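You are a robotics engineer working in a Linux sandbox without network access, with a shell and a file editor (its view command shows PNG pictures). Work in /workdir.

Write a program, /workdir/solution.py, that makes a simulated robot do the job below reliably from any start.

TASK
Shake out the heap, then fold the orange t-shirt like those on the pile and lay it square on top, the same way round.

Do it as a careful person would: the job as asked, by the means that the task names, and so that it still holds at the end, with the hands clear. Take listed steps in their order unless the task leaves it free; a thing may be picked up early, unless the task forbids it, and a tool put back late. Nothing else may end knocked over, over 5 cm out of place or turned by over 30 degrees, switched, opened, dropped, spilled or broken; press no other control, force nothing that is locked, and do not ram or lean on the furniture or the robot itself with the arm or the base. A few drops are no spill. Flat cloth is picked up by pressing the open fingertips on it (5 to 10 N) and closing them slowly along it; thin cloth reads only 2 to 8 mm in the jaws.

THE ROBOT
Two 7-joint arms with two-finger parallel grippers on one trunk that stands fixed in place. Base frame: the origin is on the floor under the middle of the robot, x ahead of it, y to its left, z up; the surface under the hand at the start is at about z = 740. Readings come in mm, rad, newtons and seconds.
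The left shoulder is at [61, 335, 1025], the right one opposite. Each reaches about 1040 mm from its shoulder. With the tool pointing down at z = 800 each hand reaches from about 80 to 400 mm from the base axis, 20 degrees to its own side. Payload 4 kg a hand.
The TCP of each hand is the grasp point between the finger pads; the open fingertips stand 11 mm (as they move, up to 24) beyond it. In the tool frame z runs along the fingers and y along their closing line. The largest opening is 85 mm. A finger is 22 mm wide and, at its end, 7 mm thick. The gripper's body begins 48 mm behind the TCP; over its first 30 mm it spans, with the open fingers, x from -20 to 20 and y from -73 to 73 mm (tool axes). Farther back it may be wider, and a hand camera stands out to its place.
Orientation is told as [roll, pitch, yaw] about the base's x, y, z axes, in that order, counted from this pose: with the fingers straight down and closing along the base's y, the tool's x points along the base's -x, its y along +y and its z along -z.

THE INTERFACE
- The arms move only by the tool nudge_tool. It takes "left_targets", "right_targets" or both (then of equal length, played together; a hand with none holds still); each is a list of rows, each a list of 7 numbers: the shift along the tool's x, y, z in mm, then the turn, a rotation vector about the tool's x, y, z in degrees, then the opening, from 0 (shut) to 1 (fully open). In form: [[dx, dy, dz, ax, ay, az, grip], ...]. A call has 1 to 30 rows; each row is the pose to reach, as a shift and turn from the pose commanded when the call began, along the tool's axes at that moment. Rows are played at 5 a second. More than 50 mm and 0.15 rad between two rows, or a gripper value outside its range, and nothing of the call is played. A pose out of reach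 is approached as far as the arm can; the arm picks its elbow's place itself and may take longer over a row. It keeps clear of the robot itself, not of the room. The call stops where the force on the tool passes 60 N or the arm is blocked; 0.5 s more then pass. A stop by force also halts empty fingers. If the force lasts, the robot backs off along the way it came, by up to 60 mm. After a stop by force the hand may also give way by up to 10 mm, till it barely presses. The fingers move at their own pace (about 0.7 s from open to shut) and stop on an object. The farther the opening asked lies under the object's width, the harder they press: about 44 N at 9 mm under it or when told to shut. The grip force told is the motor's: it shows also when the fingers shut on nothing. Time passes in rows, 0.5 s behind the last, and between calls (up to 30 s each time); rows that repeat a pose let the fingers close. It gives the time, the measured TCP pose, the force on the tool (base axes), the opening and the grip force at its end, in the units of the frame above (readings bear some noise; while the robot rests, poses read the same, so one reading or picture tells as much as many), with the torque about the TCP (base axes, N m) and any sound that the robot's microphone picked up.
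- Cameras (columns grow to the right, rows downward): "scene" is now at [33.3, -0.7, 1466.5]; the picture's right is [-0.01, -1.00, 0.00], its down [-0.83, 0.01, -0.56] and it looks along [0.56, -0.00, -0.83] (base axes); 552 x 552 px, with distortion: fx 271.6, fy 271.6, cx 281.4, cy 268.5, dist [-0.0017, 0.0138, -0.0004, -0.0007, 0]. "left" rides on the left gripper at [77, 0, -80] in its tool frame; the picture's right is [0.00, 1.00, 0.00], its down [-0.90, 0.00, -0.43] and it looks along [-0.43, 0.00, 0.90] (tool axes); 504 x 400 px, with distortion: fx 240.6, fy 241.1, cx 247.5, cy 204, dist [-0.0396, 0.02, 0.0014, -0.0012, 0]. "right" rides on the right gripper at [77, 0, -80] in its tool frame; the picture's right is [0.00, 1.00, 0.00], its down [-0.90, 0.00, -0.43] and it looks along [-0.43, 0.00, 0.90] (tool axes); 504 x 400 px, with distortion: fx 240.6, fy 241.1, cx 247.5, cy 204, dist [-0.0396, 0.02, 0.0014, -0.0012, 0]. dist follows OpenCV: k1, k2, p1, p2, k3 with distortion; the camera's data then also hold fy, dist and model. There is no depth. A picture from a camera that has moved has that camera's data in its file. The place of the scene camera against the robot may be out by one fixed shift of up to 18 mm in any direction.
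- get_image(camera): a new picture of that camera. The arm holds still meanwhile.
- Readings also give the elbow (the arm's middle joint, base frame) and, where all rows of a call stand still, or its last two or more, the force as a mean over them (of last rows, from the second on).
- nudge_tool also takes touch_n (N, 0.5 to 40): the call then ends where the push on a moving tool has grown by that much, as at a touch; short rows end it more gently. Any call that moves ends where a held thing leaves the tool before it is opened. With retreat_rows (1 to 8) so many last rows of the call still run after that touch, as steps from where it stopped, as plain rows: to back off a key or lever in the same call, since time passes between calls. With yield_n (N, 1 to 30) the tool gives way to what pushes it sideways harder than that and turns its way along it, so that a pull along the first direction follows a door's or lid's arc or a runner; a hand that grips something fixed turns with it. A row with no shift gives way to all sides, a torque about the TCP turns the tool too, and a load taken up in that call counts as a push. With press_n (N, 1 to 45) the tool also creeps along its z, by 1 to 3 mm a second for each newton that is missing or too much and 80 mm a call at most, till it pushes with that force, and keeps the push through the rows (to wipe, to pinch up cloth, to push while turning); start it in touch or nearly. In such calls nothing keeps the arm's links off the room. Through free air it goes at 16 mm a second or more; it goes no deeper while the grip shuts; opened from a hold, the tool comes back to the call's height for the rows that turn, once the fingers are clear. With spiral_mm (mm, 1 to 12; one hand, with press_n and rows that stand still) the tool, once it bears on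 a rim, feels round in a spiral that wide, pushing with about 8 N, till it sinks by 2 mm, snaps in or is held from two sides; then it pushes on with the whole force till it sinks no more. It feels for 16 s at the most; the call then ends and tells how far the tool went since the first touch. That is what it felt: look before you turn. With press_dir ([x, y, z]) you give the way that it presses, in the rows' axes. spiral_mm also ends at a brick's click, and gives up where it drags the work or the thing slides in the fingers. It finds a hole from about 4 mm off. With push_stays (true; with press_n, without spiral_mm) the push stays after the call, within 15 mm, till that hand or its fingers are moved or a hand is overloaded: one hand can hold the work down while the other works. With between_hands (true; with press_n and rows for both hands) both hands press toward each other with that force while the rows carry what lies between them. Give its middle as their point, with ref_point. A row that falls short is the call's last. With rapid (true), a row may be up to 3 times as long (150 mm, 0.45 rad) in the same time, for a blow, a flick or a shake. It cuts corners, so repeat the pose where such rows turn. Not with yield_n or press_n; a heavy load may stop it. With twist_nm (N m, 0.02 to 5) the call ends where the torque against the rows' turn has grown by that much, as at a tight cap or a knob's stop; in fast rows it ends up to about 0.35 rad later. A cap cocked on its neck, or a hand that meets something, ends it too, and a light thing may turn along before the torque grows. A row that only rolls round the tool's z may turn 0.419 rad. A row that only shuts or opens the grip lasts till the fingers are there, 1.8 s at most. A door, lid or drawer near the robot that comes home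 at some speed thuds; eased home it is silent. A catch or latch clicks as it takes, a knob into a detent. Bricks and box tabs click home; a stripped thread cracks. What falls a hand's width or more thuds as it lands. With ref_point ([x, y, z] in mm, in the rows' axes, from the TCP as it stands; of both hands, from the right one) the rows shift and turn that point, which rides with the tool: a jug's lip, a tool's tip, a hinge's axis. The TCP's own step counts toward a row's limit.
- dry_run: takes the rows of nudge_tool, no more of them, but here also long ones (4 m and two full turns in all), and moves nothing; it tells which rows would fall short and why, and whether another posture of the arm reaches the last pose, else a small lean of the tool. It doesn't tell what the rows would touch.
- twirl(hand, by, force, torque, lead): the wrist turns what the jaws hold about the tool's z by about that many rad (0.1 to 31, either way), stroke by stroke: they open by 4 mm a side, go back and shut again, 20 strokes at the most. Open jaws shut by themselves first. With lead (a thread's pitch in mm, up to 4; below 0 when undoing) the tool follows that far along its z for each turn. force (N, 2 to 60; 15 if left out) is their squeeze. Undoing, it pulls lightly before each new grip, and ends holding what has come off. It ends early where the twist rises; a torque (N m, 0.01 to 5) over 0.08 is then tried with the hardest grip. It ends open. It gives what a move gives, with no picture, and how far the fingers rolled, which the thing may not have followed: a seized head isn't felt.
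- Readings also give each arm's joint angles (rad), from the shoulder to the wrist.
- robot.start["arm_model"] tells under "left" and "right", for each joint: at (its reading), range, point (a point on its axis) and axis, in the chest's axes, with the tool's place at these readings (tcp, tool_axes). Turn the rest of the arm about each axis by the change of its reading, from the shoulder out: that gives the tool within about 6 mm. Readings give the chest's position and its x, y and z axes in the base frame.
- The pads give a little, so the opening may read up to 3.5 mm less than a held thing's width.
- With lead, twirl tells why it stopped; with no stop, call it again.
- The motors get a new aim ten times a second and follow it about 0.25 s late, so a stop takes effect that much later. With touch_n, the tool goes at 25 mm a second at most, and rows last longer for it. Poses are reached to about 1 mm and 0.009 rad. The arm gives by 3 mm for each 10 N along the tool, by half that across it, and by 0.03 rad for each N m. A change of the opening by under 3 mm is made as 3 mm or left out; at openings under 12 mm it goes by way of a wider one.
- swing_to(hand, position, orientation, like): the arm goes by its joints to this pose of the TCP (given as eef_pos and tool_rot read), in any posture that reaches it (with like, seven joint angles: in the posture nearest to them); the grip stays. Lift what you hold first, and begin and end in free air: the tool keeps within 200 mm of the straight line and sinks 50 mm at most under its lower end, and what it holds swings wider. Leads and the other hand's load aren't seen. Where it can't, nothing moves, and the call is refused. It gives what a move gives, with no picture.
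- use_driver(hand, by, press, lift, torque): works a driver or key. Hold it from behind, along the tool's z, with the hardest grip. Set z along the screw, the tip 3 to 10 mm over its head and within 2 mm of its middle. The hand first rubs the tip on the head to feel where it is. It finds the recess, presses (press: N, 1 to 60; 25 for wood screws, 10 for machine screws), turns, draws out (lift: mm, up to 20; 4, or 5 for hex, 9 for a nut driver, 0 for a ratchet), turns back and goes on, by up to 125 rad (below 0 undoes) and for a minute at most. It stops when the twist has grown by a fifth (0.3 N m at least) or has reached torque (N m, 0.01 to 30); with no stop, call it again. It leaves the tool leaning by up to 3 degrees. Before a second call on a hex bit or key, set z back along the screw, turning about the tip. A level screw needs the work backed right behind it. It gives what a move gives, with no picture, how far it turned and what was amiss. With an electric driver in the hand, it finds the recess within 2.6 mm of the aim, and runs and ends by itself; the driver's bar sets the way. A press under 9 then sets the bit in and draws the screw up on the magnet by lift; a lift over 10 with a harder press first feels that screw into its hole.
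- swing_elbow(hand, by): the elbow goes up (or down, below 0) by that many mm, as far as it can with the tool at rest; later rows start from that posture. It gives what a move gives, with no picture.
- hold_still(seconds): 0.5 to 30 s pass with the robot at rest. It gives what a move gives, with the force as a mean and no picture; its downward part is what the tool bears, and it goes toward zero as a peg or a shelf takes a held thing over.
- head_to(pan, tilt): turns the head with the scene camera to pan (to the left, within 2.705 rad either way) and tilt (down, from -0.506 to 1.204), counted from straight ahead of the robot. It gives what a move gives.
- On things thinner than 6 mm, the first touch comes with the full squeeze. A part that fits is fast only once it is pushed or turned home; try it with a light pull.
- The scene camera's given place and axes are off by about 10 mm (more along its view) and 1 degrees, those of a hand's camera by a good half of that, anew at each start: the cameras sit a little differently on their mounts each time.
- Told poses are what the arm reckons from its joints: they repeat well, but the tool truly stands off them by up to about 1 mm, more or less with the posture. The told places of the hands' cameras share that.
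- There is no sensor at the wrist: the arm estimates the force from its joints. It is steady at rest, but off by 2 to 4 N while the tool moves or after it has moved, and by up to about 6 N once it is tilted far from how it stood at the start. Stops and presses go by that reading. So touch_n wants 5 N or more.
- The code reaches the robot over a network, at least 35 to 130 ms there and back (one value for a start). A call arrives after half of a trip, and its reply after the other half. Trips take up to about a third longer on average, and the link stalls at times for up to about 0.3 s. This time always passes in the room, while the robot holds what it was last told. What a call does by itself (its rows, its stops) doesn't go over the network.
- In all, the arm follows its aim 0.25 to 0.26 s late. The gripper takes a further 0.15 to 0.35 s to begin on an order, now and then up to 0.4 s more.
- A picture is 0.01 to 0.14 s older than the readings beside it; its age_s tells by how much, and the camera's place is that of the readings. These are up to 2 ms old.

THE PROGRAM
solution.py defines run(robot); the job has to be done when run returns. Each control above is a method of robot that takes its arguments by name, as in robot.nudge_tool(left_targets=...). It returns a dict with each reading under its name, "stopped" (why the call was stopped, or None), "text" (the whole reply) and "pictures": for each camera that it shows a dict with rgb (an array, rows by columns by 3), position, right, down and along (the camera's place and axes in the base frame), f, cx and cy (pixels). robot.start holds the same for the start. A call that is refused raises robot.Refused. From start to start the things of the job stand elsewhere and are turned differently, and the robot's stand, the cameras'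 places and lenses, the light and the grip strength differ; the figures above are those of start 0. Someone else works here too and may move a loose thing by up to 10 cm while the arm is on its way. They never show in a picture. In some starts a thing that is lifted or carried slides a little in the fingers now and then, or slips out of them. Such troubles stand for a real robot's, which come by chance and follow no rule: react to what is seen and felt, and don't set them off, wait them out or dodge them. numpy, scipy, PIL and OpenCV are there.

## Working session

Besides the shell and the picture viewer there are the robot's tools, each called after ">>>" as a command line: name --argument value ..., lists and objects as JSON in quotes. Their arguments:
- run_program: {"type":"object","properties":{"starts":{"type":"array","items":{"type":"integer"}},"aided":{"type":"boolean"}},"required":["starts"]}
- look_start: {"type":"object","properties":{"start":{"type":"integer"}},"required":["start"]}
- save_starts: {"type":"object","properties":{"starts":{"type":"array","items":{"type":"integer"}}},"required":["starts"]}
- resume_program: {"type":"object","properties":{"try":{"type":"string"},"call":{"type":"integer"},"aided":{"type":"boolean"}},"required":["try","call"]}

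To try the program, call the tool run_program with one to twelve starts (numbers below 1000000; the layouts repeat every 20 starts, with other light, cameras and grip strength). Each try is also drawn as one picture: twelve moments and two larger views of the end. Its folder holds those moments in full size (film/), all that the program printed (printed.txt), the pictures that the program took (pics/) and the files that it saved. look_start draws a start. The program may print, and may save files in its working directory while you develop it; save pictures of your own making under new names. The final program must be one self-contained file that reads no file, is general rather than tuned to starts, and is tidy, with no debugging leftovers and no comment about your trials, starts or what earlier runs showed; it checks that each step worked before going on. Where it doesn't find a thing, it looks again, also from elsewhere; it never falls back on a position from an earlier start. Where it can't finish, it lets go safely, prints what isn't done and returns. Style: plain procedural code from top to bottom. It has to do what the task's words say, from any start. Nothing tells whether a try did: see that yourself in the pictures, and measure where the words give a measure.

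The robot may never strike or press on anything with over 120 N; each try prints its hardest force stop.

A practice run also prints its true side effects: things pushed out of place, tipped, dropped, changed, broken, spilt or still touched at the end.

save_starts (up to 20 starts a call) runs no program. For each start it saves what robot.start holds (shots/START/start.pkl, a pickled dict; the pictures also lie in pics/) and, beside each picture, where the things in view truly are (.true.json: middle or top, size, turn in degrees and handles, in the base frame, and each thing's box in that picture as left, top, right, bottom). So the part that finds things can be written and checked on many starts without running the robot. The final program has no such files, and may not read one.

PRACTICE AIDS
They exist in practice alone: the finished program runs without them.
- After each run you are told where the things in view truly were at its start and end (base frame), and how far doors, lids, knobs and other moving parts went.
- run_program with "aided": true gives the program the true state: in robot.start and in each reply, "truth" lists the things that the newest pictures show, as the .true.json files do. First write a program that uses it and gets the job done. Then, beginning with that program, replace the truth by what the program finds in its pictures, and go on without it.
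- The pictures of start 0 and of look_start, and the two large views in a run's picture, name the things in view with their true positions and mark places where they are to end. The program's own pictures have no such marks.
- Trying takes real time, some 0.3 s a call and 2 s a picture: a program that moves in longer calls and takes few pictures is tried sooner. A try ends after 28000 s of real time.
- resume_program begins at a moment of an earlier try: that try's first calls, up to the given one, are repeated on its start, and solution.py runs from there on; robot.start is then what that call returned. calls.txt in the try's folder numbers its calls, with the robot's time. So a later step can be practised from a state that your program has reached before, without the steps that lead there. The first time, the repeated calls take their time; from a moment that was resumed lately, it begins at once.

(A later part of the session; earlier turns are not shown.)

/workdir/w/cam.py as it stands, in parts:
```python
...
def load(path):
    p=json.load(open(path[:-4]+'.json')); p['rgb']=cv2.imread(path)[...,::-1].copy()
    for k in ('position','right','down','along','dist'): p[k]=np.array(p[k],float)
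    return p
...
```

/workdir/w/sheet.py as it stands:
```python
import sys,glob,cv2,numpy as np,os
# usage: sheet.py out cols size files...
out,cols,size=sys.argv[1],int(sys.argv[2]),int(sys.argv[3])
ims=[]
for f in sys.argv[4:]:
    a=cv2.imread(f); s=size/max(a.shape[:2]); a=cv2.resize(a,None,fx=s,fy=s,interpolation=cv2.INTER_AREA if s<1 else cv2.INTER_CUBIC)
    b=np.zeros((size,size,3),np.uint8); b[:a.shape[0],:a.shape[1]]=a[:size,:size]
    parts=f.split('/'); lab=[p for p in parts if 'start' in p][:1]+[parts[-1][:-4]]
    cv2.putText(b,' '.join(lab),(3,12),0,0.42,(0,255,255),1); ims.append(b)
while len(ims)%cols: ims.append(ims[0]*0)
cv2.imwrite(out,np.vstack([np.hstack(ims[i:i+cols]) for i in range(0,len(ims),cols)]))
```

```bash
cd /workdir/w; cat /workdir/runs/008_start4/log.txt | cut -c1-260; cat /workdir/runs/008_start4/printed.txt
```

```text
variant 4 along 25 0 4
#1 [1.2|1] wake_up |l [408, 213, 1103, 0, 0, -180] F[0, 0, 0] o85.3 g0 |r [501, -213, 1046, 0, 0, 180] F[0, 0, 0] o85.3 g0 head_to J[0.1,0.1,-0.3] [-0.3,0.5,-1.0]
#2 [9.4|8] wake_up |l [430, 400, 1220, 1, 0, 0] F[0, 0, 0] o85.3 g0 |r [501, -213, 1046, 0, 0, 180] F[0, 0, 0] o85.3 g0 swing_to J[-0.2,0.2,0.0] [-0.3,0.5,-1.0]
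#3 [17.6|14] wake_up |l [430, 400, 1220, 1, 0, 0] F[1, 1, 0] o85.3 g0 |r [430, -300, 1220, 1, 0, 0] F[1, -1, 0] o85.3 g0 swing_to J[-0.2,0.2,0.0] [0.0,0.2,-0.0]
#4 [19.4|17] wake_up |l [419, 400, 1221, 1, 0, 0] F[1, 0, 1] o0.0 g29 |r [419, 101, 1219, 8, 10, 0] F[1, -1, 0] o0.0 g30 rows 6 J[-0.2,0.1,0.0] [0.8,0.5,-0.2]
#5 [19.4|18] wake_up shot left own [[343, -17, 743], [447, 9, 742], [356, -135, 752], [368, 50, 741]] neck [546.0, -41.0, 744.0] open 0.12 top 884.0
#6 [19.4|18] wake_up shot right own [[343, -17, 743], [447, 9, 742], [356, -135, 752], [368, 50, 741]] neck [546.0, -41.0, 744.0] open 0.12 top 884.0
#7 [22.6|21] wake_up |l [420, -119, 1218, 9, -12, 0] F[-1, 0, -1] o0.0 g29 |r [420, -421, 1222, 1, 0, 0] F[0, -1, 0] o0.0 g30 rows 7 J[0.8,0.5,-0.3] [-0.1,0.2,0.1]
#8 [22.6|23] wake_up shot left own [[343, -17, 743], [447, 9, 742], [356, -135, 752], [368, 50, 741]] neck [546.0, -41.0, 744.0] open 0.12 top 884.0
#9 [22.6|24] wake_up shot right own [[343, -17, 743], [447, 9, 742], [356, -135, 752], [368, 50, 741]] neck [546.0, -41.0, 744.0] open 0.12 top 884.0
#10 [27.3|29] wake_up |l [421, 469, 1222, 1, 1, -90] F[0, 0, 0] o0.0 g29 |r [420, -470, 1220, 1, -1, 90] F[0, -1, 1] o0.0 g30 rows 9 J[-0.8,0.2,-0.6] [-0.6,0.2,-0.3]
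#11 [27.3|29] wake_up shot left own [[343, -17, 743], [447, 9, 742], [356, -135, 752], [368, 50, 741]] neck [546.0, -41.0, 744.0] open 0.12 top 884.0
#12 [27.3|30] wake_up shot right own [[343, -17, 743], [447, 9, 742], [356, -135, 752], [368, 50, 741]] neck [546.0, -41.0, 744.0] open 0.12 top 884.0
#13 [27.3|31] wake_up shot scene own [[343, -17, 743], [447, 9, 742], [356, -135, 752], [368, 50, 741]] neck [546.0, -41.0, 744.0] open 0.12 top 884.0
  < calibrate = <124 pts [ 192.7 -687.6  731.6]..[745.8 639.4 802.7]>
  < cloth_on_table = (<22947 pts [ 304. -688.]..[ 656. -402.]>, True)
  < rectangle = ([ 478.8 -545.1], 2.1, 349.9, 272.2)
#14 [32.4|37] survey |l [479, 184, 1280, 25, 0, 0] F[1, 2, 0] o0.0 g30 |r [481, -114, 1279, 25, 0, 0] F[1, 0, 1] o0.0 g30 rows 12 J[0.0,0.1,-0.5] [0.6,0.2,-0.0]
#15 [32.4|38] survey shot left own [[343, -17, 743], [447, 9, 742], [356, -135, 752], [368, 50, 741]] neck [546.0, -41.0, 744.0] open 0.12 top 884.0
#16 [32.4|38] survey shot right own [[343, -17, 743], [447, 9, 742], [356, -135, 752], [368, 50, 741]] neck [546.0, -41.0, 744.0] open 0.12 top 884.0
#17 [32.4|39] survey shot scene own [[343, -17, 743], [447, 9, 742], [356, -135, 752], [368, 50, 741]] neck [546.0, -41.0, 744.0] open 0.12 top 884.0
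  < cloth_on_table = (<10069 pts [ 330. -154.]..[544. 102.]>, False)
  < cloth_on_table = (<8297 pts [ 346. -152.]..[544.  84.]>, False)
#18 [34.8|42] take_heap |l [431, 380, 1150, 0, 0, 0] F[0, 0, -1] o0.0 g29 rows 3 J[-0.3,0.2,-0.2] [0.6,0.2,-0.0]
  > pinch({right: [ 382.  -129.1  776.1    0.     0.    32.7    0.6]})
#19 [37.1|49] pinch<take_heap |r [383, -131, 776, 0, 0, 33] F[0, -2, 2] o50.8 g0 rows 8 J[-0.3,0.2,-0.2] [0.5,0.6,-0.1]
#20 [43.3|138] pinch<take_heap |r [384, -131, 766, 0, 0, 33] F[0, -1, 8] o5.1 g37 rows 7 J[-0.3,0.2,-0.2] [0.5,0.6,-0.1]
  > take_lowest(right)
#21 [47.7|225] take_lowest |l [430, 426, 1149, 0, 0, 0] F[0, -1, 1] o42.9 g0 |r [470, 107, 1554, 47, 51, 0] F[1, -2, -4] o5.1 g37 rows 9 J[-0.3,0.2,-0.1] [0.8,0.2,-0.1]
#22 [53.4|300] shake<take_lowest |r [469, 106, 1557, 48, 52, 0] F[1, -3, -3] o5.1 g37 rows 11 J[-0.3,0.2,-0.1] [0.7,0.2,-0.1]
#23 [53.4|302] take_lowest shot scene own [[484, 181, 833], [508, 77, 1057], [458, 129, 1543], [479, 75, 932]] neck [472.0, 188.0, 1275.0] open 0.07 top 1571.0
#24 [56.2|340] take_lowest |l [419, 164, 1200, 8, 0, 0] F[0, 1, 0] o0.0 g30 |r [481, -226, 1209, 0, 0, 0] F[0, 0, 1] o4.9 g37 rows 9 J[0.2,0.1,-0.4] [0.3,0.3,0.0]
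#25 [56.2|342] take_end<take_lowest shot left own [[480, 172, 742], [514, -84, 755], [457, -217, 1195], [474, 27, 747]] neck [468.0, -163.0, 889.0] open 0.18 top 1210.0
  < cloth_on_table = (<23007 pts [ 402. -420.]..[618. 184.]>, False)
  > pinch({left: [491.4 170.2 773.6   0.    0.    0.    0.5]})
#26 [58.4|368] pinch<take_end |l [492, 172, 773, 0, 0, 0] F[0, 0, 1] o42.9 g0 rows 7 J[0.2,0.7,-0.3] [0.3,0.3,0.0]
#27 [61.8|411] pinch<take_end |l [494, 171, 768, 0, 0, 0] F[0, -1, 8] o4.3 g37 rows 7 J[0.2,0.8,-0.3] [0.3,0.3,0.0]
#28 [64.4|451] hold_up |l [647, 291, 1431, 47, -3, 0] F[0, 1, -1] o4.3 g37 |r [649, -292, 1436, 47, 3, 0] F[-1, -1, -1] o4.9 g37 rows 8 J[-0.0,0.3,-0.2] [0.1,0.3,0.1]
#29 [69.2|516] hold_up |l [650, 382, 1435, 49, 4, -1] F[1, -4, 0] o4.3 g37 |r [649, -380, 1435, 49, -4, 1] F[0, 4, -1] o4.9 g37 rows 6 J[-0.2,0.3,-0.2] [-0.1,0.3,0.1]
      !! ["stopped in row 6 (right hand): the force on the tool changed by as much as was asked; the commanded pose now lies on the row's line, as far along as the tool got"] J [-0.192, 0.316, -0.22, 0.513, 0.113, 1.463, 0.066] [-0.052, 0.307, 0.098, 0.518, -0
#30 [70.0|527] hold_up |l [649, 378, 1436, 47, 3, 0] F[0, -4, 0] o4.3 g37 |r [650, -378, 1435, 47, -4, 0] F[-1, 5, -1] o4.9 g36 rows 1 J[-0.2,0.4,-0.2] [-0.1,0.3,0.1]
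#31 [73.2|582] shake<hold_up |l [650, 377, 1435, 50, 4, 1] F[0, -4, -1] o4.3 g37 |r [649, -377, 1435, 50, -4, 0] F[-2, 4, 0] o4.9 g37 rows 12 J[-0.2,0.3,-0.2] [-0.0,0.3,0.1]
#32 [73.2|584] hold_up shot scene own [[653, 378, 1414], [639, 60, 1163], [645, -370, 1408], [592, 110, 1037]] neck [664.0, -228.0, 1167.0] open 0.15 top 1450.0
  < hold_up = (<49640 pts [-362.  -38.]..[380. 428.]>, False) span 757
  > take_apex(left, 428.0, 136.0)
#33 [76.7|652] take_apex |l [350, 362, 932, 0, 0, 1] F[0, -1, 1] o4.3 g36 |r [355, -363, 930, 1, 0, 0] F[0, 1, -1] o4.9 g37 rows 11 J[-0.3,0.1,-0.2] [-0.1,0.1,0.1]
#34 [78.3|693] let_go<take_apex |l [350, 362, 932, 0, 0, 0] F[-1, 0, 1] o51.6 g0 rows 1 J[-0.3,0.1,-0.2] [-0.1,0.1,0.1]
#35 [80.8|731] take_apex |l [573, 139, 1201, 10, 0, 1] F[-1, 1, 0] o0.0 g29 rows 7 J[0.2,0.5,-0.4] [-0.0,0.1,0.1]
#36 [80.8|734] take_end<take_apex shot left own [[396, 340, 742], [514, 46, 741], [333, -354, 916], [681, 108, 741]] neck [558.0, -249.0, 742.0] open 0.46 top 932.0
  < cloth_on_table = (<38236 pts [ 192. -586.]..[684. 166.]>, True)
  > pinch({left: [670.2  87.  773.6   0.    0.    0.    0.5]})
#37 [82.9|766] pinch<take_end |l [671, 88, 773, 0, 0, 1] F[-1, 1, 2] o42.4 g0 rows 7 J[0.3,1.1,-0.3] [-0.0,0.1,0.1]
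#38 [90.9|905] pinch<take_end |l [672, 87, 768, 1, 0, 1] F[-1, 0, 6] o4.9 g10 rows 7 J[0.3,1.1,-0.3] [-0.0,0.1,0.1]
#39 [93.5|969] hold_up |l [646, 285, 1429, 47, -4, 0] F[2, 2, 0] o4.3 g10 |r [647, -286, 1438, 47, 4, 0] F[0, 0, -2] o4.9 g37 rows 8 J[-0.1,0.3,-0.3] [0.1,0.3,0.0]
#40 [96.2|1035] hold_up |l [648, 324, 1432, 50, -1, 0] F[1, -3, 0] o3.5 g37 |r [648, -324, 1436, 51, 1, 0] F[-2, 4, -1] o4.9 g37 rows 6 J[-0.2,0.3,-0.3] [0.0,0.3,0.0]
      !! ["stopped in row 3 (left hand): the force on the tool changed by as much as was asked; the commanded pose now lies on the row's line, as far along as the tool got"] J [-0.164, 0.284, -0.337, 0.595, 0.171, 1.41, -0.075] [0.007, 0.253, 0.026, 0.627, -0.
#41 [97.0|1050] hold_up |l [649, 322, 1435, 47, -1, 0] F[0, -2, -1] o3.5 g37 |r [649, -321, 1436, 47, 0, -1] F[0, 4, -1] o4.9 g37 rows 1 J[-0.1,0.4,-0.3] [0.0,0.4,0.0]
#42 [100.3|1103] shake<hold_up |l [649, 320, 1435, 50, -1, 0] F[2, -2, 0] o3.5 g37 |r [650, -321, 1435, 50, 0, -1] F[-2, 3, 0] o4.9 g37 rows 12 J[-0.2,0.3,-0.3] [0.0,0.3,0.0]
#43 [100.3|1106] hold_up shot scene own [[662, 195, 901], [693, -248, 940], [646, -313, 1409], [683, 319, 1424]] neck [682.0, -21.0, 1329.0] open 0.11 top 1449.0
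  < hold_up = (<55306 pts [-332.  -34.]..[322. 510.]>, False) span 641
  > lay_towards(510.0, -18.0)
#44 [104.8|1172] lay_towards |l [287, 292, 835, 0, 1, 0] F[1, 0, 1] o3.5 g36 |r [289, -232, 836, 0, 0, -1] F[1, -1, 0] o4.9 g37 rows 18 J[-0.1,0.3,-0.3] [0.4,0.3,-0.1]
#45 [106.1|1192] let_go<lay_towards |l [288, 292, 836, 0, 1, 0] F[1, 0, 1] o42.9 g0 |r [289, -232, 836, 0, 0, -1] F[1, -1, 0] o42.9 g0 rows 1 J[-0.1,0.3,-0.3] [0.4,0.3,-0.1]
#46 [108.7|1203] survey |l [482, 184, 1278, 25, 0, 0] F[-1, 2, 1] o0.0 g29 |r [485, -115, 1278, 25, -1, -1] F[0, -1, 2] o0.0 g28 rows 7 J[0.0,0.1,-0.5] [0.5,0.2,-0.2]
#47 [108.7|1204] survey shot left own [[783, 267, 752], [780, -201, 742], [270, -275, 743], [306, 319, 772]] neck [393.0, 8.0, 753.0] open 0.73 top 794.0
#48 [108.7|1205] survey shot right own [[783, 267, 752], [780, -201, 742], [270, -275, 743], [306, 319, 772]] neck [393.0, 8.0, 753.0] open 0.73 top 794.0
#49 [108.7|1206] survey shot scene own [[783, 267, 752], [780, -201, 742], [270, -275, 743], [306, 319, 772]] neck [393.0, 8.0, 753.0] open 0.73 top 794.0
  < cloth_on_table = (<62981 pts [ 262. -292.]..[792. 350.]>, False)
  < find_hem = (-2, ([790. 270.], [ 770. -198.]))
  > take_hem((-2, ([790. 270.], [ 770. -198.])))
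  > pinch({left: [769.6 250.8 771.7   2.   -0.2  -2.4   0.5], right: [ 751.1 -177.4  771.7    1.     0.2   -2.4    0.5]})
#50 [111.8|1215] pinch<take_hem |l [768, 255, 771, 2, 0, -2] F[0, -1, 0] o42.4 g0 |r [748, -185, 771, 1, 0, -4] F[1, -3, 1] o42.4 g0 rows 9 J[0.0,1.3,-0.4] [0.2,1.2,-0.1]
#51 [119.3|1377] pinch<take_hem |l [769, 253, 768, 2, 0, -2] F[-1, -2, 6] o2.7 g15 |r [748, -183, 765, 1, 0, -3] F[-1, 0, 7] o4.3 g7 rows 7 J[0.0,1.3,-0.4] [0.2,1.2,-0.1]
#52 [121.8|1420] hold_up |l [651, 216, 1429, 47, -9, 0] F[1, 0, -1] o2.7 g14 |r [649, -214, 1430, 47, 8, -1] F[-1, -1, 0] o4.1 g4 rows 8 J[0.0,0.4,-0.5] [0.2,0.4,-0.1]
#53 [123.8|1447] hold_up |l [650, 236, 1432, 49, -8, 0] F[1, -3, 0] o2.7 g15 |r [650, -235, 1430, 49, 8, 0] F[-1, 4, -1] o4.1 g5 rows 9 J[-0.1,0.3,-0.5] [0.1,0.3,-0.1]
      !! ["stopped in row 2 (right hand): the force on the tool changed by as much as was asked; the commanded pose now lies on the row's line, as far along as the tool got"] J [-0.072, 0.319, -0.497, 0.569, 0.283, 1.41, -0.244] [0.098, 0.295, -0.131, 0.578, 0
#54 [124.6|1457] hold_up |l [650, 233, 1435, 47, -8, 0] F[1, -2, 0] o2.7 g15 |r [649, -234, 1437, 47, 8, 0] F[0, 1, -2] o4.1 g6 rows 1 J[-0.0,0.4,-0.5] [0.1,0.4,-0.1]
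#55 [127.9|1499] shake<hold_up |l [650, 233, 1434, 50, -9, 0] F[1, -2, -1] o2.7 g15 |r [649, -233, 1435, 50, 8, -1] F[1, 3, -2] o4.1 g6 rows 11 J[-0.1,0.3,-0.5] [0.1,0.3,-0.1]
#56 [127.9|1502] hold_up shot scene own [[673, 231, 1434], [687, -236, 1445], [712, -257, 884], [697, 231, 873]] neck [685.0, -29.0, 785.0] open 0.09 top 1454.0
  < hold_up = (<76409 pts [-300.  -36.]..[266. 630.]>, False) span 458
#57 [130.6|1534] lay_away |l [256, 266, 1419, 32, -11, 0] F[0, -1, 0] o2.7 g14 |r [260, -198, 1417, 26, 18, -1] F[1, 3, -1] o4.1 g5 rows 10 J[-0.4,-0.4,-0.1] [0.1,-0.3,-0.1]
#58 [135.4|1590] lay_away |l [897, 269, 778, 26, -2, 0] F[0, -3, 0] o2.7 g15 |r [898, -202, 779, 28, 5, -1] F[-1, 3, 0] o4.1 g6 rows 21 J[-0.0,1.3,-0.4] [0.1,1.3,-0.1]
#59 [138.0|1622] let_go<lay_away |l [897, 274, 777, 27, -2, 0] F[1, 1, 0] o33.5 g0 |r [899, -199, 781, 28, 5, -1] F[0, 0, 0] o34.0 g0 rows 1 J[-0.0,1.3,-0.4] [0.1,1.3,-0.1]
#60 [141.1|1636] survey |l [482, 179, 1281, 25, 0, 0] F[0, 1, 1] o0.0 g27 |r [481, -116, 1277, 25, -1, -1] F[0, 1, 0] o0.0 g30 rows 8 J[0.1,0.1,-0.5] [0.5,0.2,-0.1]
#61 [141.1|1637] survey shot left own [[923, 281, 750], [950, -168, 753], [431, -208, 741], [414, 256, 741]] neck [283.0, 0.0, 742.0] open 0.91 top 770.0
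#62 [141.1|1638] survey shot right own [[923, 281, 750], [950, -168, 753], [431, -208, 741], [414, 256, 741]] neck [283.0, 0.0, 742.0] open 0.91 top 770.0
#63 [141.1|1639] survey shot scene own [[923, 281, 750], [950, -168, 753], [431, -208, 741], [414, 256, 741]] neck [283.0, 0.0, 742.0] open 0.91 top 770.0
  < cloth_on_table = (<79480 pts [ 268. -270.]..[950. 302.]>, False)
  < find_hem = (2, ([930. 284.], [ 950. -174.]))
  < lies_flat = ([940.2  50.3], 5.0)
  > fold_side(left, <79480 pts [ 268. -270.]..[950. 302.]>, [928.4 183.9], 5.0)
#64 [144.4|1643] fold_side |l [907, 271, 941, 29, 3, 5] F[1, 1, 0] o42.9 g0 |r [394, 132, 947, -2, 26, 95] F[0, -2, 0] o42.9 g0 rows 10 J[0.1,1.2,-0.3] [0.4,0.6,-0.6]
  > pinch({left: [908.5 266.3 774.3  29.3   2.3   5.    0.5], right: [377.9 280.9 778.2  -2.3  25.9  95.    0.5]}, {left: [ 0.1 -1. ]})
#65 [146.3|1653] pinch<fold_side |l [909, 267, 777, 29, 3, 6] F[0, 1, 0] o42.9 g0 |r [380, 281, 778, -2, 26, 94] F[2, -2, 0] o42.9 g0 rows 5 J[0.0,1.3,-0.3] [0.7,1.0,-0.4]
#66 [149.9|1708] pinch<fold_side |l [913, 248, 770, 30, 3, 6] F[-1, 3, 7] o3.5 g10 |r [383, 281, 767, -1, 26, 94] F[3, -2, 7] o5.9 g6 rows 10 J[0.1,1.3,-0.3] [0.7,1.0,-0.4]
#67 [153.1|1756] fold_side |l [922, 138, 778, 38, 1, 6] F[-1, 1, 2] o3.5 g10 |r [396, 10, 790, -2, 26, 94] F[2, -2, 0] o5.9 g5 rows 13 J[0.2,1.3,-0.2] [0.1,0.8,-0.6]
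#68 [154.3|1771] let_go<fold_side |l [921, 138, 778, 38, 1, 6] F[0, 1, 1] o25.7 g0 |r [396, 10, 789, -2, 26, 94] F[2, -2, -1] o25.9 g0 rows 1 J[0.2,1.3,-0.2] [0.1,0.8,-0.6]
#69 [155.4|1784] fold_side |l [921, 138, 867, 38, 1, 6] F[0, 1, 0] o25.7 g0 |r [396, 9, 880, -2, 26, 94] F[1, -4, -2] o25.9 g0 rows 3 J[0.2,1.2,-0.2] [0.0,0.6,-0.8]
#70 [159.2|1794] survey |l [481, 179, 1282, 25, 1, 0] F[1, 1, 0] o0.0 g26 |r [478, -115, 1280, 25, -1, -1] F[0, 0, 0] o0.0 g28 rows 13 J[0.2,0.1,-0.4] [0.3,0.2,-0.5]
#71 [159.2|1796] survey shot left own [[923, 163, 763], [950, -168, 753], [431, -208, 741], [402, 6, 751]] neck [280.0, 1.0, 742.0] open 0.67 top 788.0
#72 [159.2|1797] survey shot right own [[923, 163, 763], [950, -168, 753], [431, -208, 741], [402, 6, 751]] neck [280.0, 1.0, 742.0] open 0.67 top 788.0
#73 [159.2|1798] survey shot scene own [[923, 163, 763], [950, -168, 753], [431, -208, 741], [402, 6, 751]] neck [280.0, 1.0, 742.0] open 0.67 top 788.0
  < cloth_on_table = (<58131 pts [ 268. -270.]..[950. 174.]>, False)
  < folded_edge = ([929.5 171.6], 6.3)
  > fold_side(right, <58131 pts [ 268. -270.]..[950. 174.]>, [959.1 -94.9], 6.3)
#74 [162.0|1802] fold_side |l [374, -104, 948, 3, -26, -83] F[-1, 1, -1] o42.4 g0 |r [922, -168, 945, 36, 4, 6] F[0, -1, 0] o42.9 g0 rows 9 J[0.3,0.5,-0.7] [0.1,1.2,-0.4]
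  > pinch({right: [ 922.7 -161.9  774.    35.9    4.2    6.3    0.5], left: [ 388.1 -252.4  778.2    2.9  -25.8  -83.7    0.5]}, {right: [-0.1  1. ]})
#75 [163.6|1810] pinch<fold_side |l [388, -251, 777, 3, -26, -83] F[-2, 1, 0] o42.4 g0 |r [923, -162, 774, 36, 4, 6] F[0, -1, 0] o42.9 g0 rows 5 J[0.7,1.0,-0.4] [0.1,1.3,-0.3]
#76 [167.5|1894] pinch<fold_side |l [392, -251, 771, 4, -26, -83] F[2, 0, 8] o4.3 g37 |r [924, -139, 766, 36, 4, 6] F[-1, 1, 6] o4.9 g5 rows 10 J[0.7,1.0,-0.4] [0.2,1.3,-0.3]
#77 [169.9|1946] fold_side |l [364, -85, 789, 3, -26, -83] F[2, 0, -1] o4.3 g37 |r [918, -82, 776, 40, 5, 6] F[-2, 0, 2] o3.2 g36 rows 9 J[0.4,0.8,-0.5] [0.3,1.3,-0.2]
#78 [171.1|1966] let_go<fold_side |l [365, -85, 789, 3, -26, -83] F[0, 0, -1] o25.1 g0 |r [918, -82, 775, 40, 5, 6] F[1, 0, 0] o25.1 g0 rows 1 J[0.4,0.8,-0.5] [0.3,1.3,-0.2]
#79 [172.3|1982] fold_side |l [365, -85, 879, 3, -26, -83] F[-1, 0, 0] o25.1 g0 |r [919, -82, 865, 40, 5, 6] F[0, 0, 0] o25.1 g0 rows 3 J[0.3,0.6,-0.7] [0.3,1.2,-0.2]
#80 [175.8|1992] survey |l [478, 184, 1281, 25, 0, 0] F[-1, 0, 0] o0.0 g26 |r [479, -108, 1280, 25, -1, -1] F[0, -1, 1] o0.0 g30 rows 12 J[0.0,0.1,-0.5] [0.4,0.2,-0.3]
#81 [175.8|1994] survey shot left own [[921, 159, 763], [930, -106, 765], [389, -90, 749], [402, 6, 751]] neck [280.0, 1.0, 742.0] open 0.49 top 796.0
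#82 [175.8|1994] survey shot right own [[921, 159, 763], [930, -106, 765], [389, -90, 749], [402, 6, 751]] neck [280.0, 1.0, 742.0] open 0.49 top 796.0
#83 [175.8|1995] survey shot scene own [[921, 159, 763], [930, -106, 765], [389, -90, 749], [402, 6, 751]] neck [280.0, 1.0, 742.0] open 0.49 top 796.0
  < cloth_on_table = (<41753 pts [ 266. -134.]..[948. 170.]>, False)
  < folded_edge = ([959.4 -97.5], 3.8)
#84 [179.4|2000] look_at_pile<stack |l [449, 201, 1149, 0, 0, 0] F[1, 1, 2] o0.0 g26 |r [444, -544, 1301, 18, -2, -1] F[0, 0, 1] o0.0 g30 rows 7 J[-0.0,0.3,-0.5] [-0.5,0.2,0.2]
#85 [179.4|2001] look_at_pile<stack shot right own [[921, 159, 763], [930, -106, 765], [389, -90, 749], [402, 6, 751]] neck [280.0, 1.0, 742.0] open 0.49 top 796.0
  < cloth_on_table = (<20742 pts [ 306. -688.]..[ 662. -402.]>, True)
  < rectangle = ([ 484.6 -546.7], 2.0, 350.5, 275.4)
  < rectangle = ([607.2   6.8], 5.0, 694.5, 255.3)
#86 [182.8|2004] take_shoulders<stack |l [292, 108, 947, 1, -10, -84] F[1, 1, 0] o55.6 g0 |r [312, -149, 946, -1, 20, 94] F[0, -1, 0] o55.1 g0 rows 9 J[-0.1,0.1,-0.8] [0.0,0.1,-0.3]
  > pinch({left: [291.1  68.8 776.    0.9 -10.  -85.    0.7], right: [ 306.6 -107.8  777.9   -1.7   19.9   95.     0.7]}, {left: [1.  0.1], right: [1.  0.1]})
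#87 [185.1|2020] pinch<take_shoulders |l [291, 69, 776, 1, -10, -84] F[0, 1, 0] o55.6 g0 |r [306, -108, 778, -1, 20, 94] F[1, -2, 0] o55.1 g0 rows 4 J[0.5,0.6,-0.3] [0.1,0.6,-0.5]
#88 [188.2|2069] pinch<take_shoulders |l [320, 72, 770, 1, -10, -84] F[-1, 1, 12] o7.6 g6 |r [335, -104, 770, -1, 20, 94] F[2, -2, 7] o4.3 g10 rows 10 J[0.4,0.6,-0.4] [0.1,0.7,-0.5]
  < take_shoulders = ({left: [66.7 91.4], right: [ 66.7 -88.9]}, 5.0, 694.5)
#89 [192.8|2189] stack |l [630, 106, 1460, 49, -28, -85] F[0, 1, -2] o6.8 g4 |r [643, -87, 1461, 46, 40, 94] F[0, 0, -3] o3.5 g8 rows 14 J[-0.1,0.3,-0.7] [0.0,0.3,-0.4]
  DEV strip hangs
#90 [192.8|2192] stack shot scene own [[694, 32, 807], [705, -3, 819], [711, -85, 1292], [681, 82, 1261]] neck [639.0, 36.0, 1443.0] open 0.07 top 1460.0
#91 [192.8|2196] stack shot scene own [[682, 28, 806], [696, -6, 818], [709, -86, 1292], [678, 81, 1260]] neck [639.0, 36.0, 1443.0] open 0.06 top 1460.0
#92 [196.7|2263] stack |l [645, -404, 1438, 47, -88, -88] F[1, -6, 0] o4.3 g36 |r [645, -620, 1461, 46, -41, 92] F[-1, 8, 2] o4.1 g8 rows 17 J[0.8,1.1,-1.0] [-0.3,0.4,0.0]
      !! ['left hand out of reach, approached as far as the arm can: row 13 (row 13: joint 4 at its end (1 is at the shoulder); short by 28.0 mm and 0.035 rad)'] J [0.801, 1.063, -0.993, 0.045, 0.311, 0.375, 1.042] [-0.281, 0.353, 0.012, 0.572, 0.398, 1.213, 1
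#93 [197.5|2274] stack |l [643, -405, 1439, 47, -88, -88] F[2, -7, 0] o4.3 g36 |r [649, -625, 1460, 46, -40, 92] F[-2, 10, 3] o4.1 g8 rows 5 J[0.8,1.1,-1.0] [-0.3,0.4,0.0]
      !! ['left hand out of reach, approached as far as the arm can: row 1 (row 1: joint 4 at its end (1 is at the shoulder); short by 22.0 mm and 0.035 rad)'] J [0.801, 1.061, -0.991, 0.051, 0.312, 0.375, 1.037] [-0.291, 0.384, 0.01, 0.517, 0.387, 1.244, 1.97
  DEV over pile
#94 [197.5|2277] stack shot scene own [[688, -485, 794], [713, -669, 828], [710, -664, 1289], [706, -438, 1237]] neck [657.0, -509.0, 1437.0] open 0.07 top 1468.0
#95 [197.5|2280] stack shot scene own [[686, -487, 794], [715, -674, 829], [707, -663, 1289], [704, -438, 1237]] neck [657.0, -509.0, 1437.0] open 0.07 top 1468.0
#96 [197.5|2284] stack shot scene own [[683, -488, 794], [714, -676, 828], [707, -662, 1289], [704, -439, 1236]] neck [657.0, -509.0, 1437.0] open 0.07 top 1468.0
#97 [202.3|2353] stack |l [300, -454, 1088, 2, -39, -88] F[-1, -2, -2] o4.1 g37 |r [298, -650, 1084, 0, -18, 91] F[-1, 1, 1] o3.5 g8 rows 19 J[1.1,0.9,-0.2] [-0.6,0.0,0.1]
  DEV hem laid
#98 [202.3|2356] stack shot scene own [[690, -489, 742], [658, -693, 747], [382, -647, 889], [353, -453, 847]] neck [293.0, -540.0, 1057.0] open 0.31 top 1086.0
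#99 [202.3|2358] stack shot right own [[690, -489, 742], [658, -693, 747], [378, -650, 888], [353, -453, 847]] neck [293.0, -540.0, 1057.0] open 0.31 top 1086.0
#100 [205.8|2414] stack |l [579, -438, 833, 15, -52, -88] F[-1, -1, -2] o4.1 g36 |r [592, -639, 832, -1, -18, 91] F[-2, 2, 2] o4.1 g9 rows 14 J[0.7,1.3,-0.5] [-0.3,0.8,0.1]
  DEV top laid
#101 [205.8|2416] stack shot left own [[690, -489, 742], [659, -693, 745], [433, -636, 798], [401, -455, 803]] neck [580.0, -530.0, 813.0] open 0.26 top 839.0
#102 [205.8|2419] stack shot right own [[690, -489, 742], [659, -693, 745], [433, -636, 798], [402, -455, 803]] neck [580.0, -529.0, 812.0] open 0.26 top 839.0
#103 [205.8|2422] stack shot scene own [[690, -489, 742], [659, -693, 745], [433, -636, 798], [402, -455, 803]] neck [580.0, -529.0, 812.0] open 0.26 top 839.0
#104 [208.1|2452] let_go<stack |l [581, -437, 832, 15, -52, -88] F[0, 1, -2] o25.1 g0 |r [591, -640, 834, 0, -18, 92] F[0, 0, 1] o25.1 g0 rows 1 J[0.7,1.3,-0.5] [-0.3,0.8,0.1]
  DEV released
#105 [208.1|2455] stack shot left own [[690, -489, 742], [659, -694, 746], [431, -636, 798], [400, -456, 803]] neck [574.0, -538.0, 814.0] open 0.26 top 837.0
#106 [208.1|2457] stack shot right own [[690, -489, 742], [659, -694, 746], [431, -636, 798], [400, -456, 803]] neck [574.0, -538.0, 814.0] open 0.26 top 837.0
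#107 [209.7|2480] stack |l [605, -435, 912, 16, -53, -87] F[0, 1, -1] o25.1 g0 |r [616, -638, 914, 0, -18, 92] F[-1, -2, 1] o25.1 g0 rows 4 J[0.7,1.3,-0.5] [-0.3,0.8,0.0]
#108 [213.1|2492] look_at_pile<faults |l [443, 201, 1144, 0, -1, 0] F[0, 0, 1] o25.1 g0 |r [458, -544, 1300, 17, -2, 0] F[-1, 0, 0] o0.0 g27 rows 13 J[0.3,0.2,0.0] [-0.4,0.2,0.2]
#109 [213.1|2493] look_at_pile<faults shot right own [[690, -489, 742], [659, -694, 745], [431, -636, 798], [400, -456, 803]] neck [624.0, -538.0, 797.0] open 0.26 top 837.0
  < cloth_on_table = (<16103 pts [ 362. -700.]..[ 686. -420.]>, False)
  DEV overhang [ 28.5 -50.9  -8.8  19.1] fill 0.69 printed False
#110 [216.0|2497] faults |l [488, -128, 983, 1, -45, -89] F[0, 0, -2] o0.0 g30 |r [443, -547, 1130, 12, 0, -1] F[0, -2, 2] o0.0 g27 rows 10 J[0.1,0.7,-0.7] [-0.4,0.2,0.2]
#111 [216.0|2499] faults shot left own [[690, -489, 742], [659, -694, 745], [431, -636, 798], [400, -456, 803]] neck [624.0, -538.0, 797.0] open 0.26 top 837.0
#112 [216.0|2499] faults shot right own [[690, -489, 742], [659, -694, 745], [431, -636, 798], [400, -456, 803]] neck [624.0, -538.0, 797.0] open 0.26 top 837.0
#113 [216.0|2500] faults shot scene own [[690, -489, 742], [659, -694, 745], [431, -636, 798], [400, -456, 803]] neck [624.0, -538.0, 797.0] open 0.26 top 837.0
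  < faults = (its front is not on top, it does not match the edges of the pile)
mount {'left': array([-2.4, -6.3, -7.9,  0.9, -0.1, -0. ]), 'right': array([ 5.3,  4.4, -0.9, -0. ,  0. ,  0.4]), 'scene': array([-1.7,  0.2, 13.3,  0.1, -0.2, -0.7])} pile ([ 484.6 -546.7], 2.0, 350.5, 275.4) 775.5073667403974 truth {'name': 'folded teal t-sh
variant 4 along 25 0 4
overhang [ 28.5 -50.9  -8.8  19.1] fill 0.69 printed False
Not done: its front is not on top; it does not match the edges of the pile
```

```bash
cd /workdir/runs/008_start4; python3 /workdir/w/sheet.py /workdir/w/tmp/o.png 3 560 c063_scene.png c073_scene.png c083_scene.png c081_left.png c085_right.png c091_scene.png c109_right.png c111_left.png c112_right.png; python3 - <<'E'
import json
j=json.load(open('/workdir/runs/008_start4/c113_scene.json'))
for t in j['truth']: print(t)
E
```

```text
{'name': 'orange t-shirt', 'centre': [493.0, -556.0, 795.0], 'corners': [[359.0, -426.0, 796.0], [371.0, -671.0, 806.0], [659.0, -694.0, 745.0], [682.0, -432.0, 785.0]], 'top_z': 837.0, 'own_corners': [[690.0, -489.0, 742.0], [659.0, -694.0, 745.0], [431.0, -636.0, 798.0], [400.0, -456.0, 803.0]], 'lies_open': 0.26, 'neck': [624.0, -538.0, 797.0]}
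{'name': 'folded teal t-shirt', 'centre': [485.0, -545.0, 769.0], 'size': [286.0, 372.0, 20.0], 'yaw': -87.0, 'tilt': 0, 'foot_top_z': [760.0, 779.0]}
{'name': 'folded black t-shirt', 'centre': [501.0, -538.0, 749.0], 'size': [286.0, 372.0, 20.0], 'yaw': -90.0, 'tilt': 0, 'foot_top_z': [736.0, 762.0]}
```

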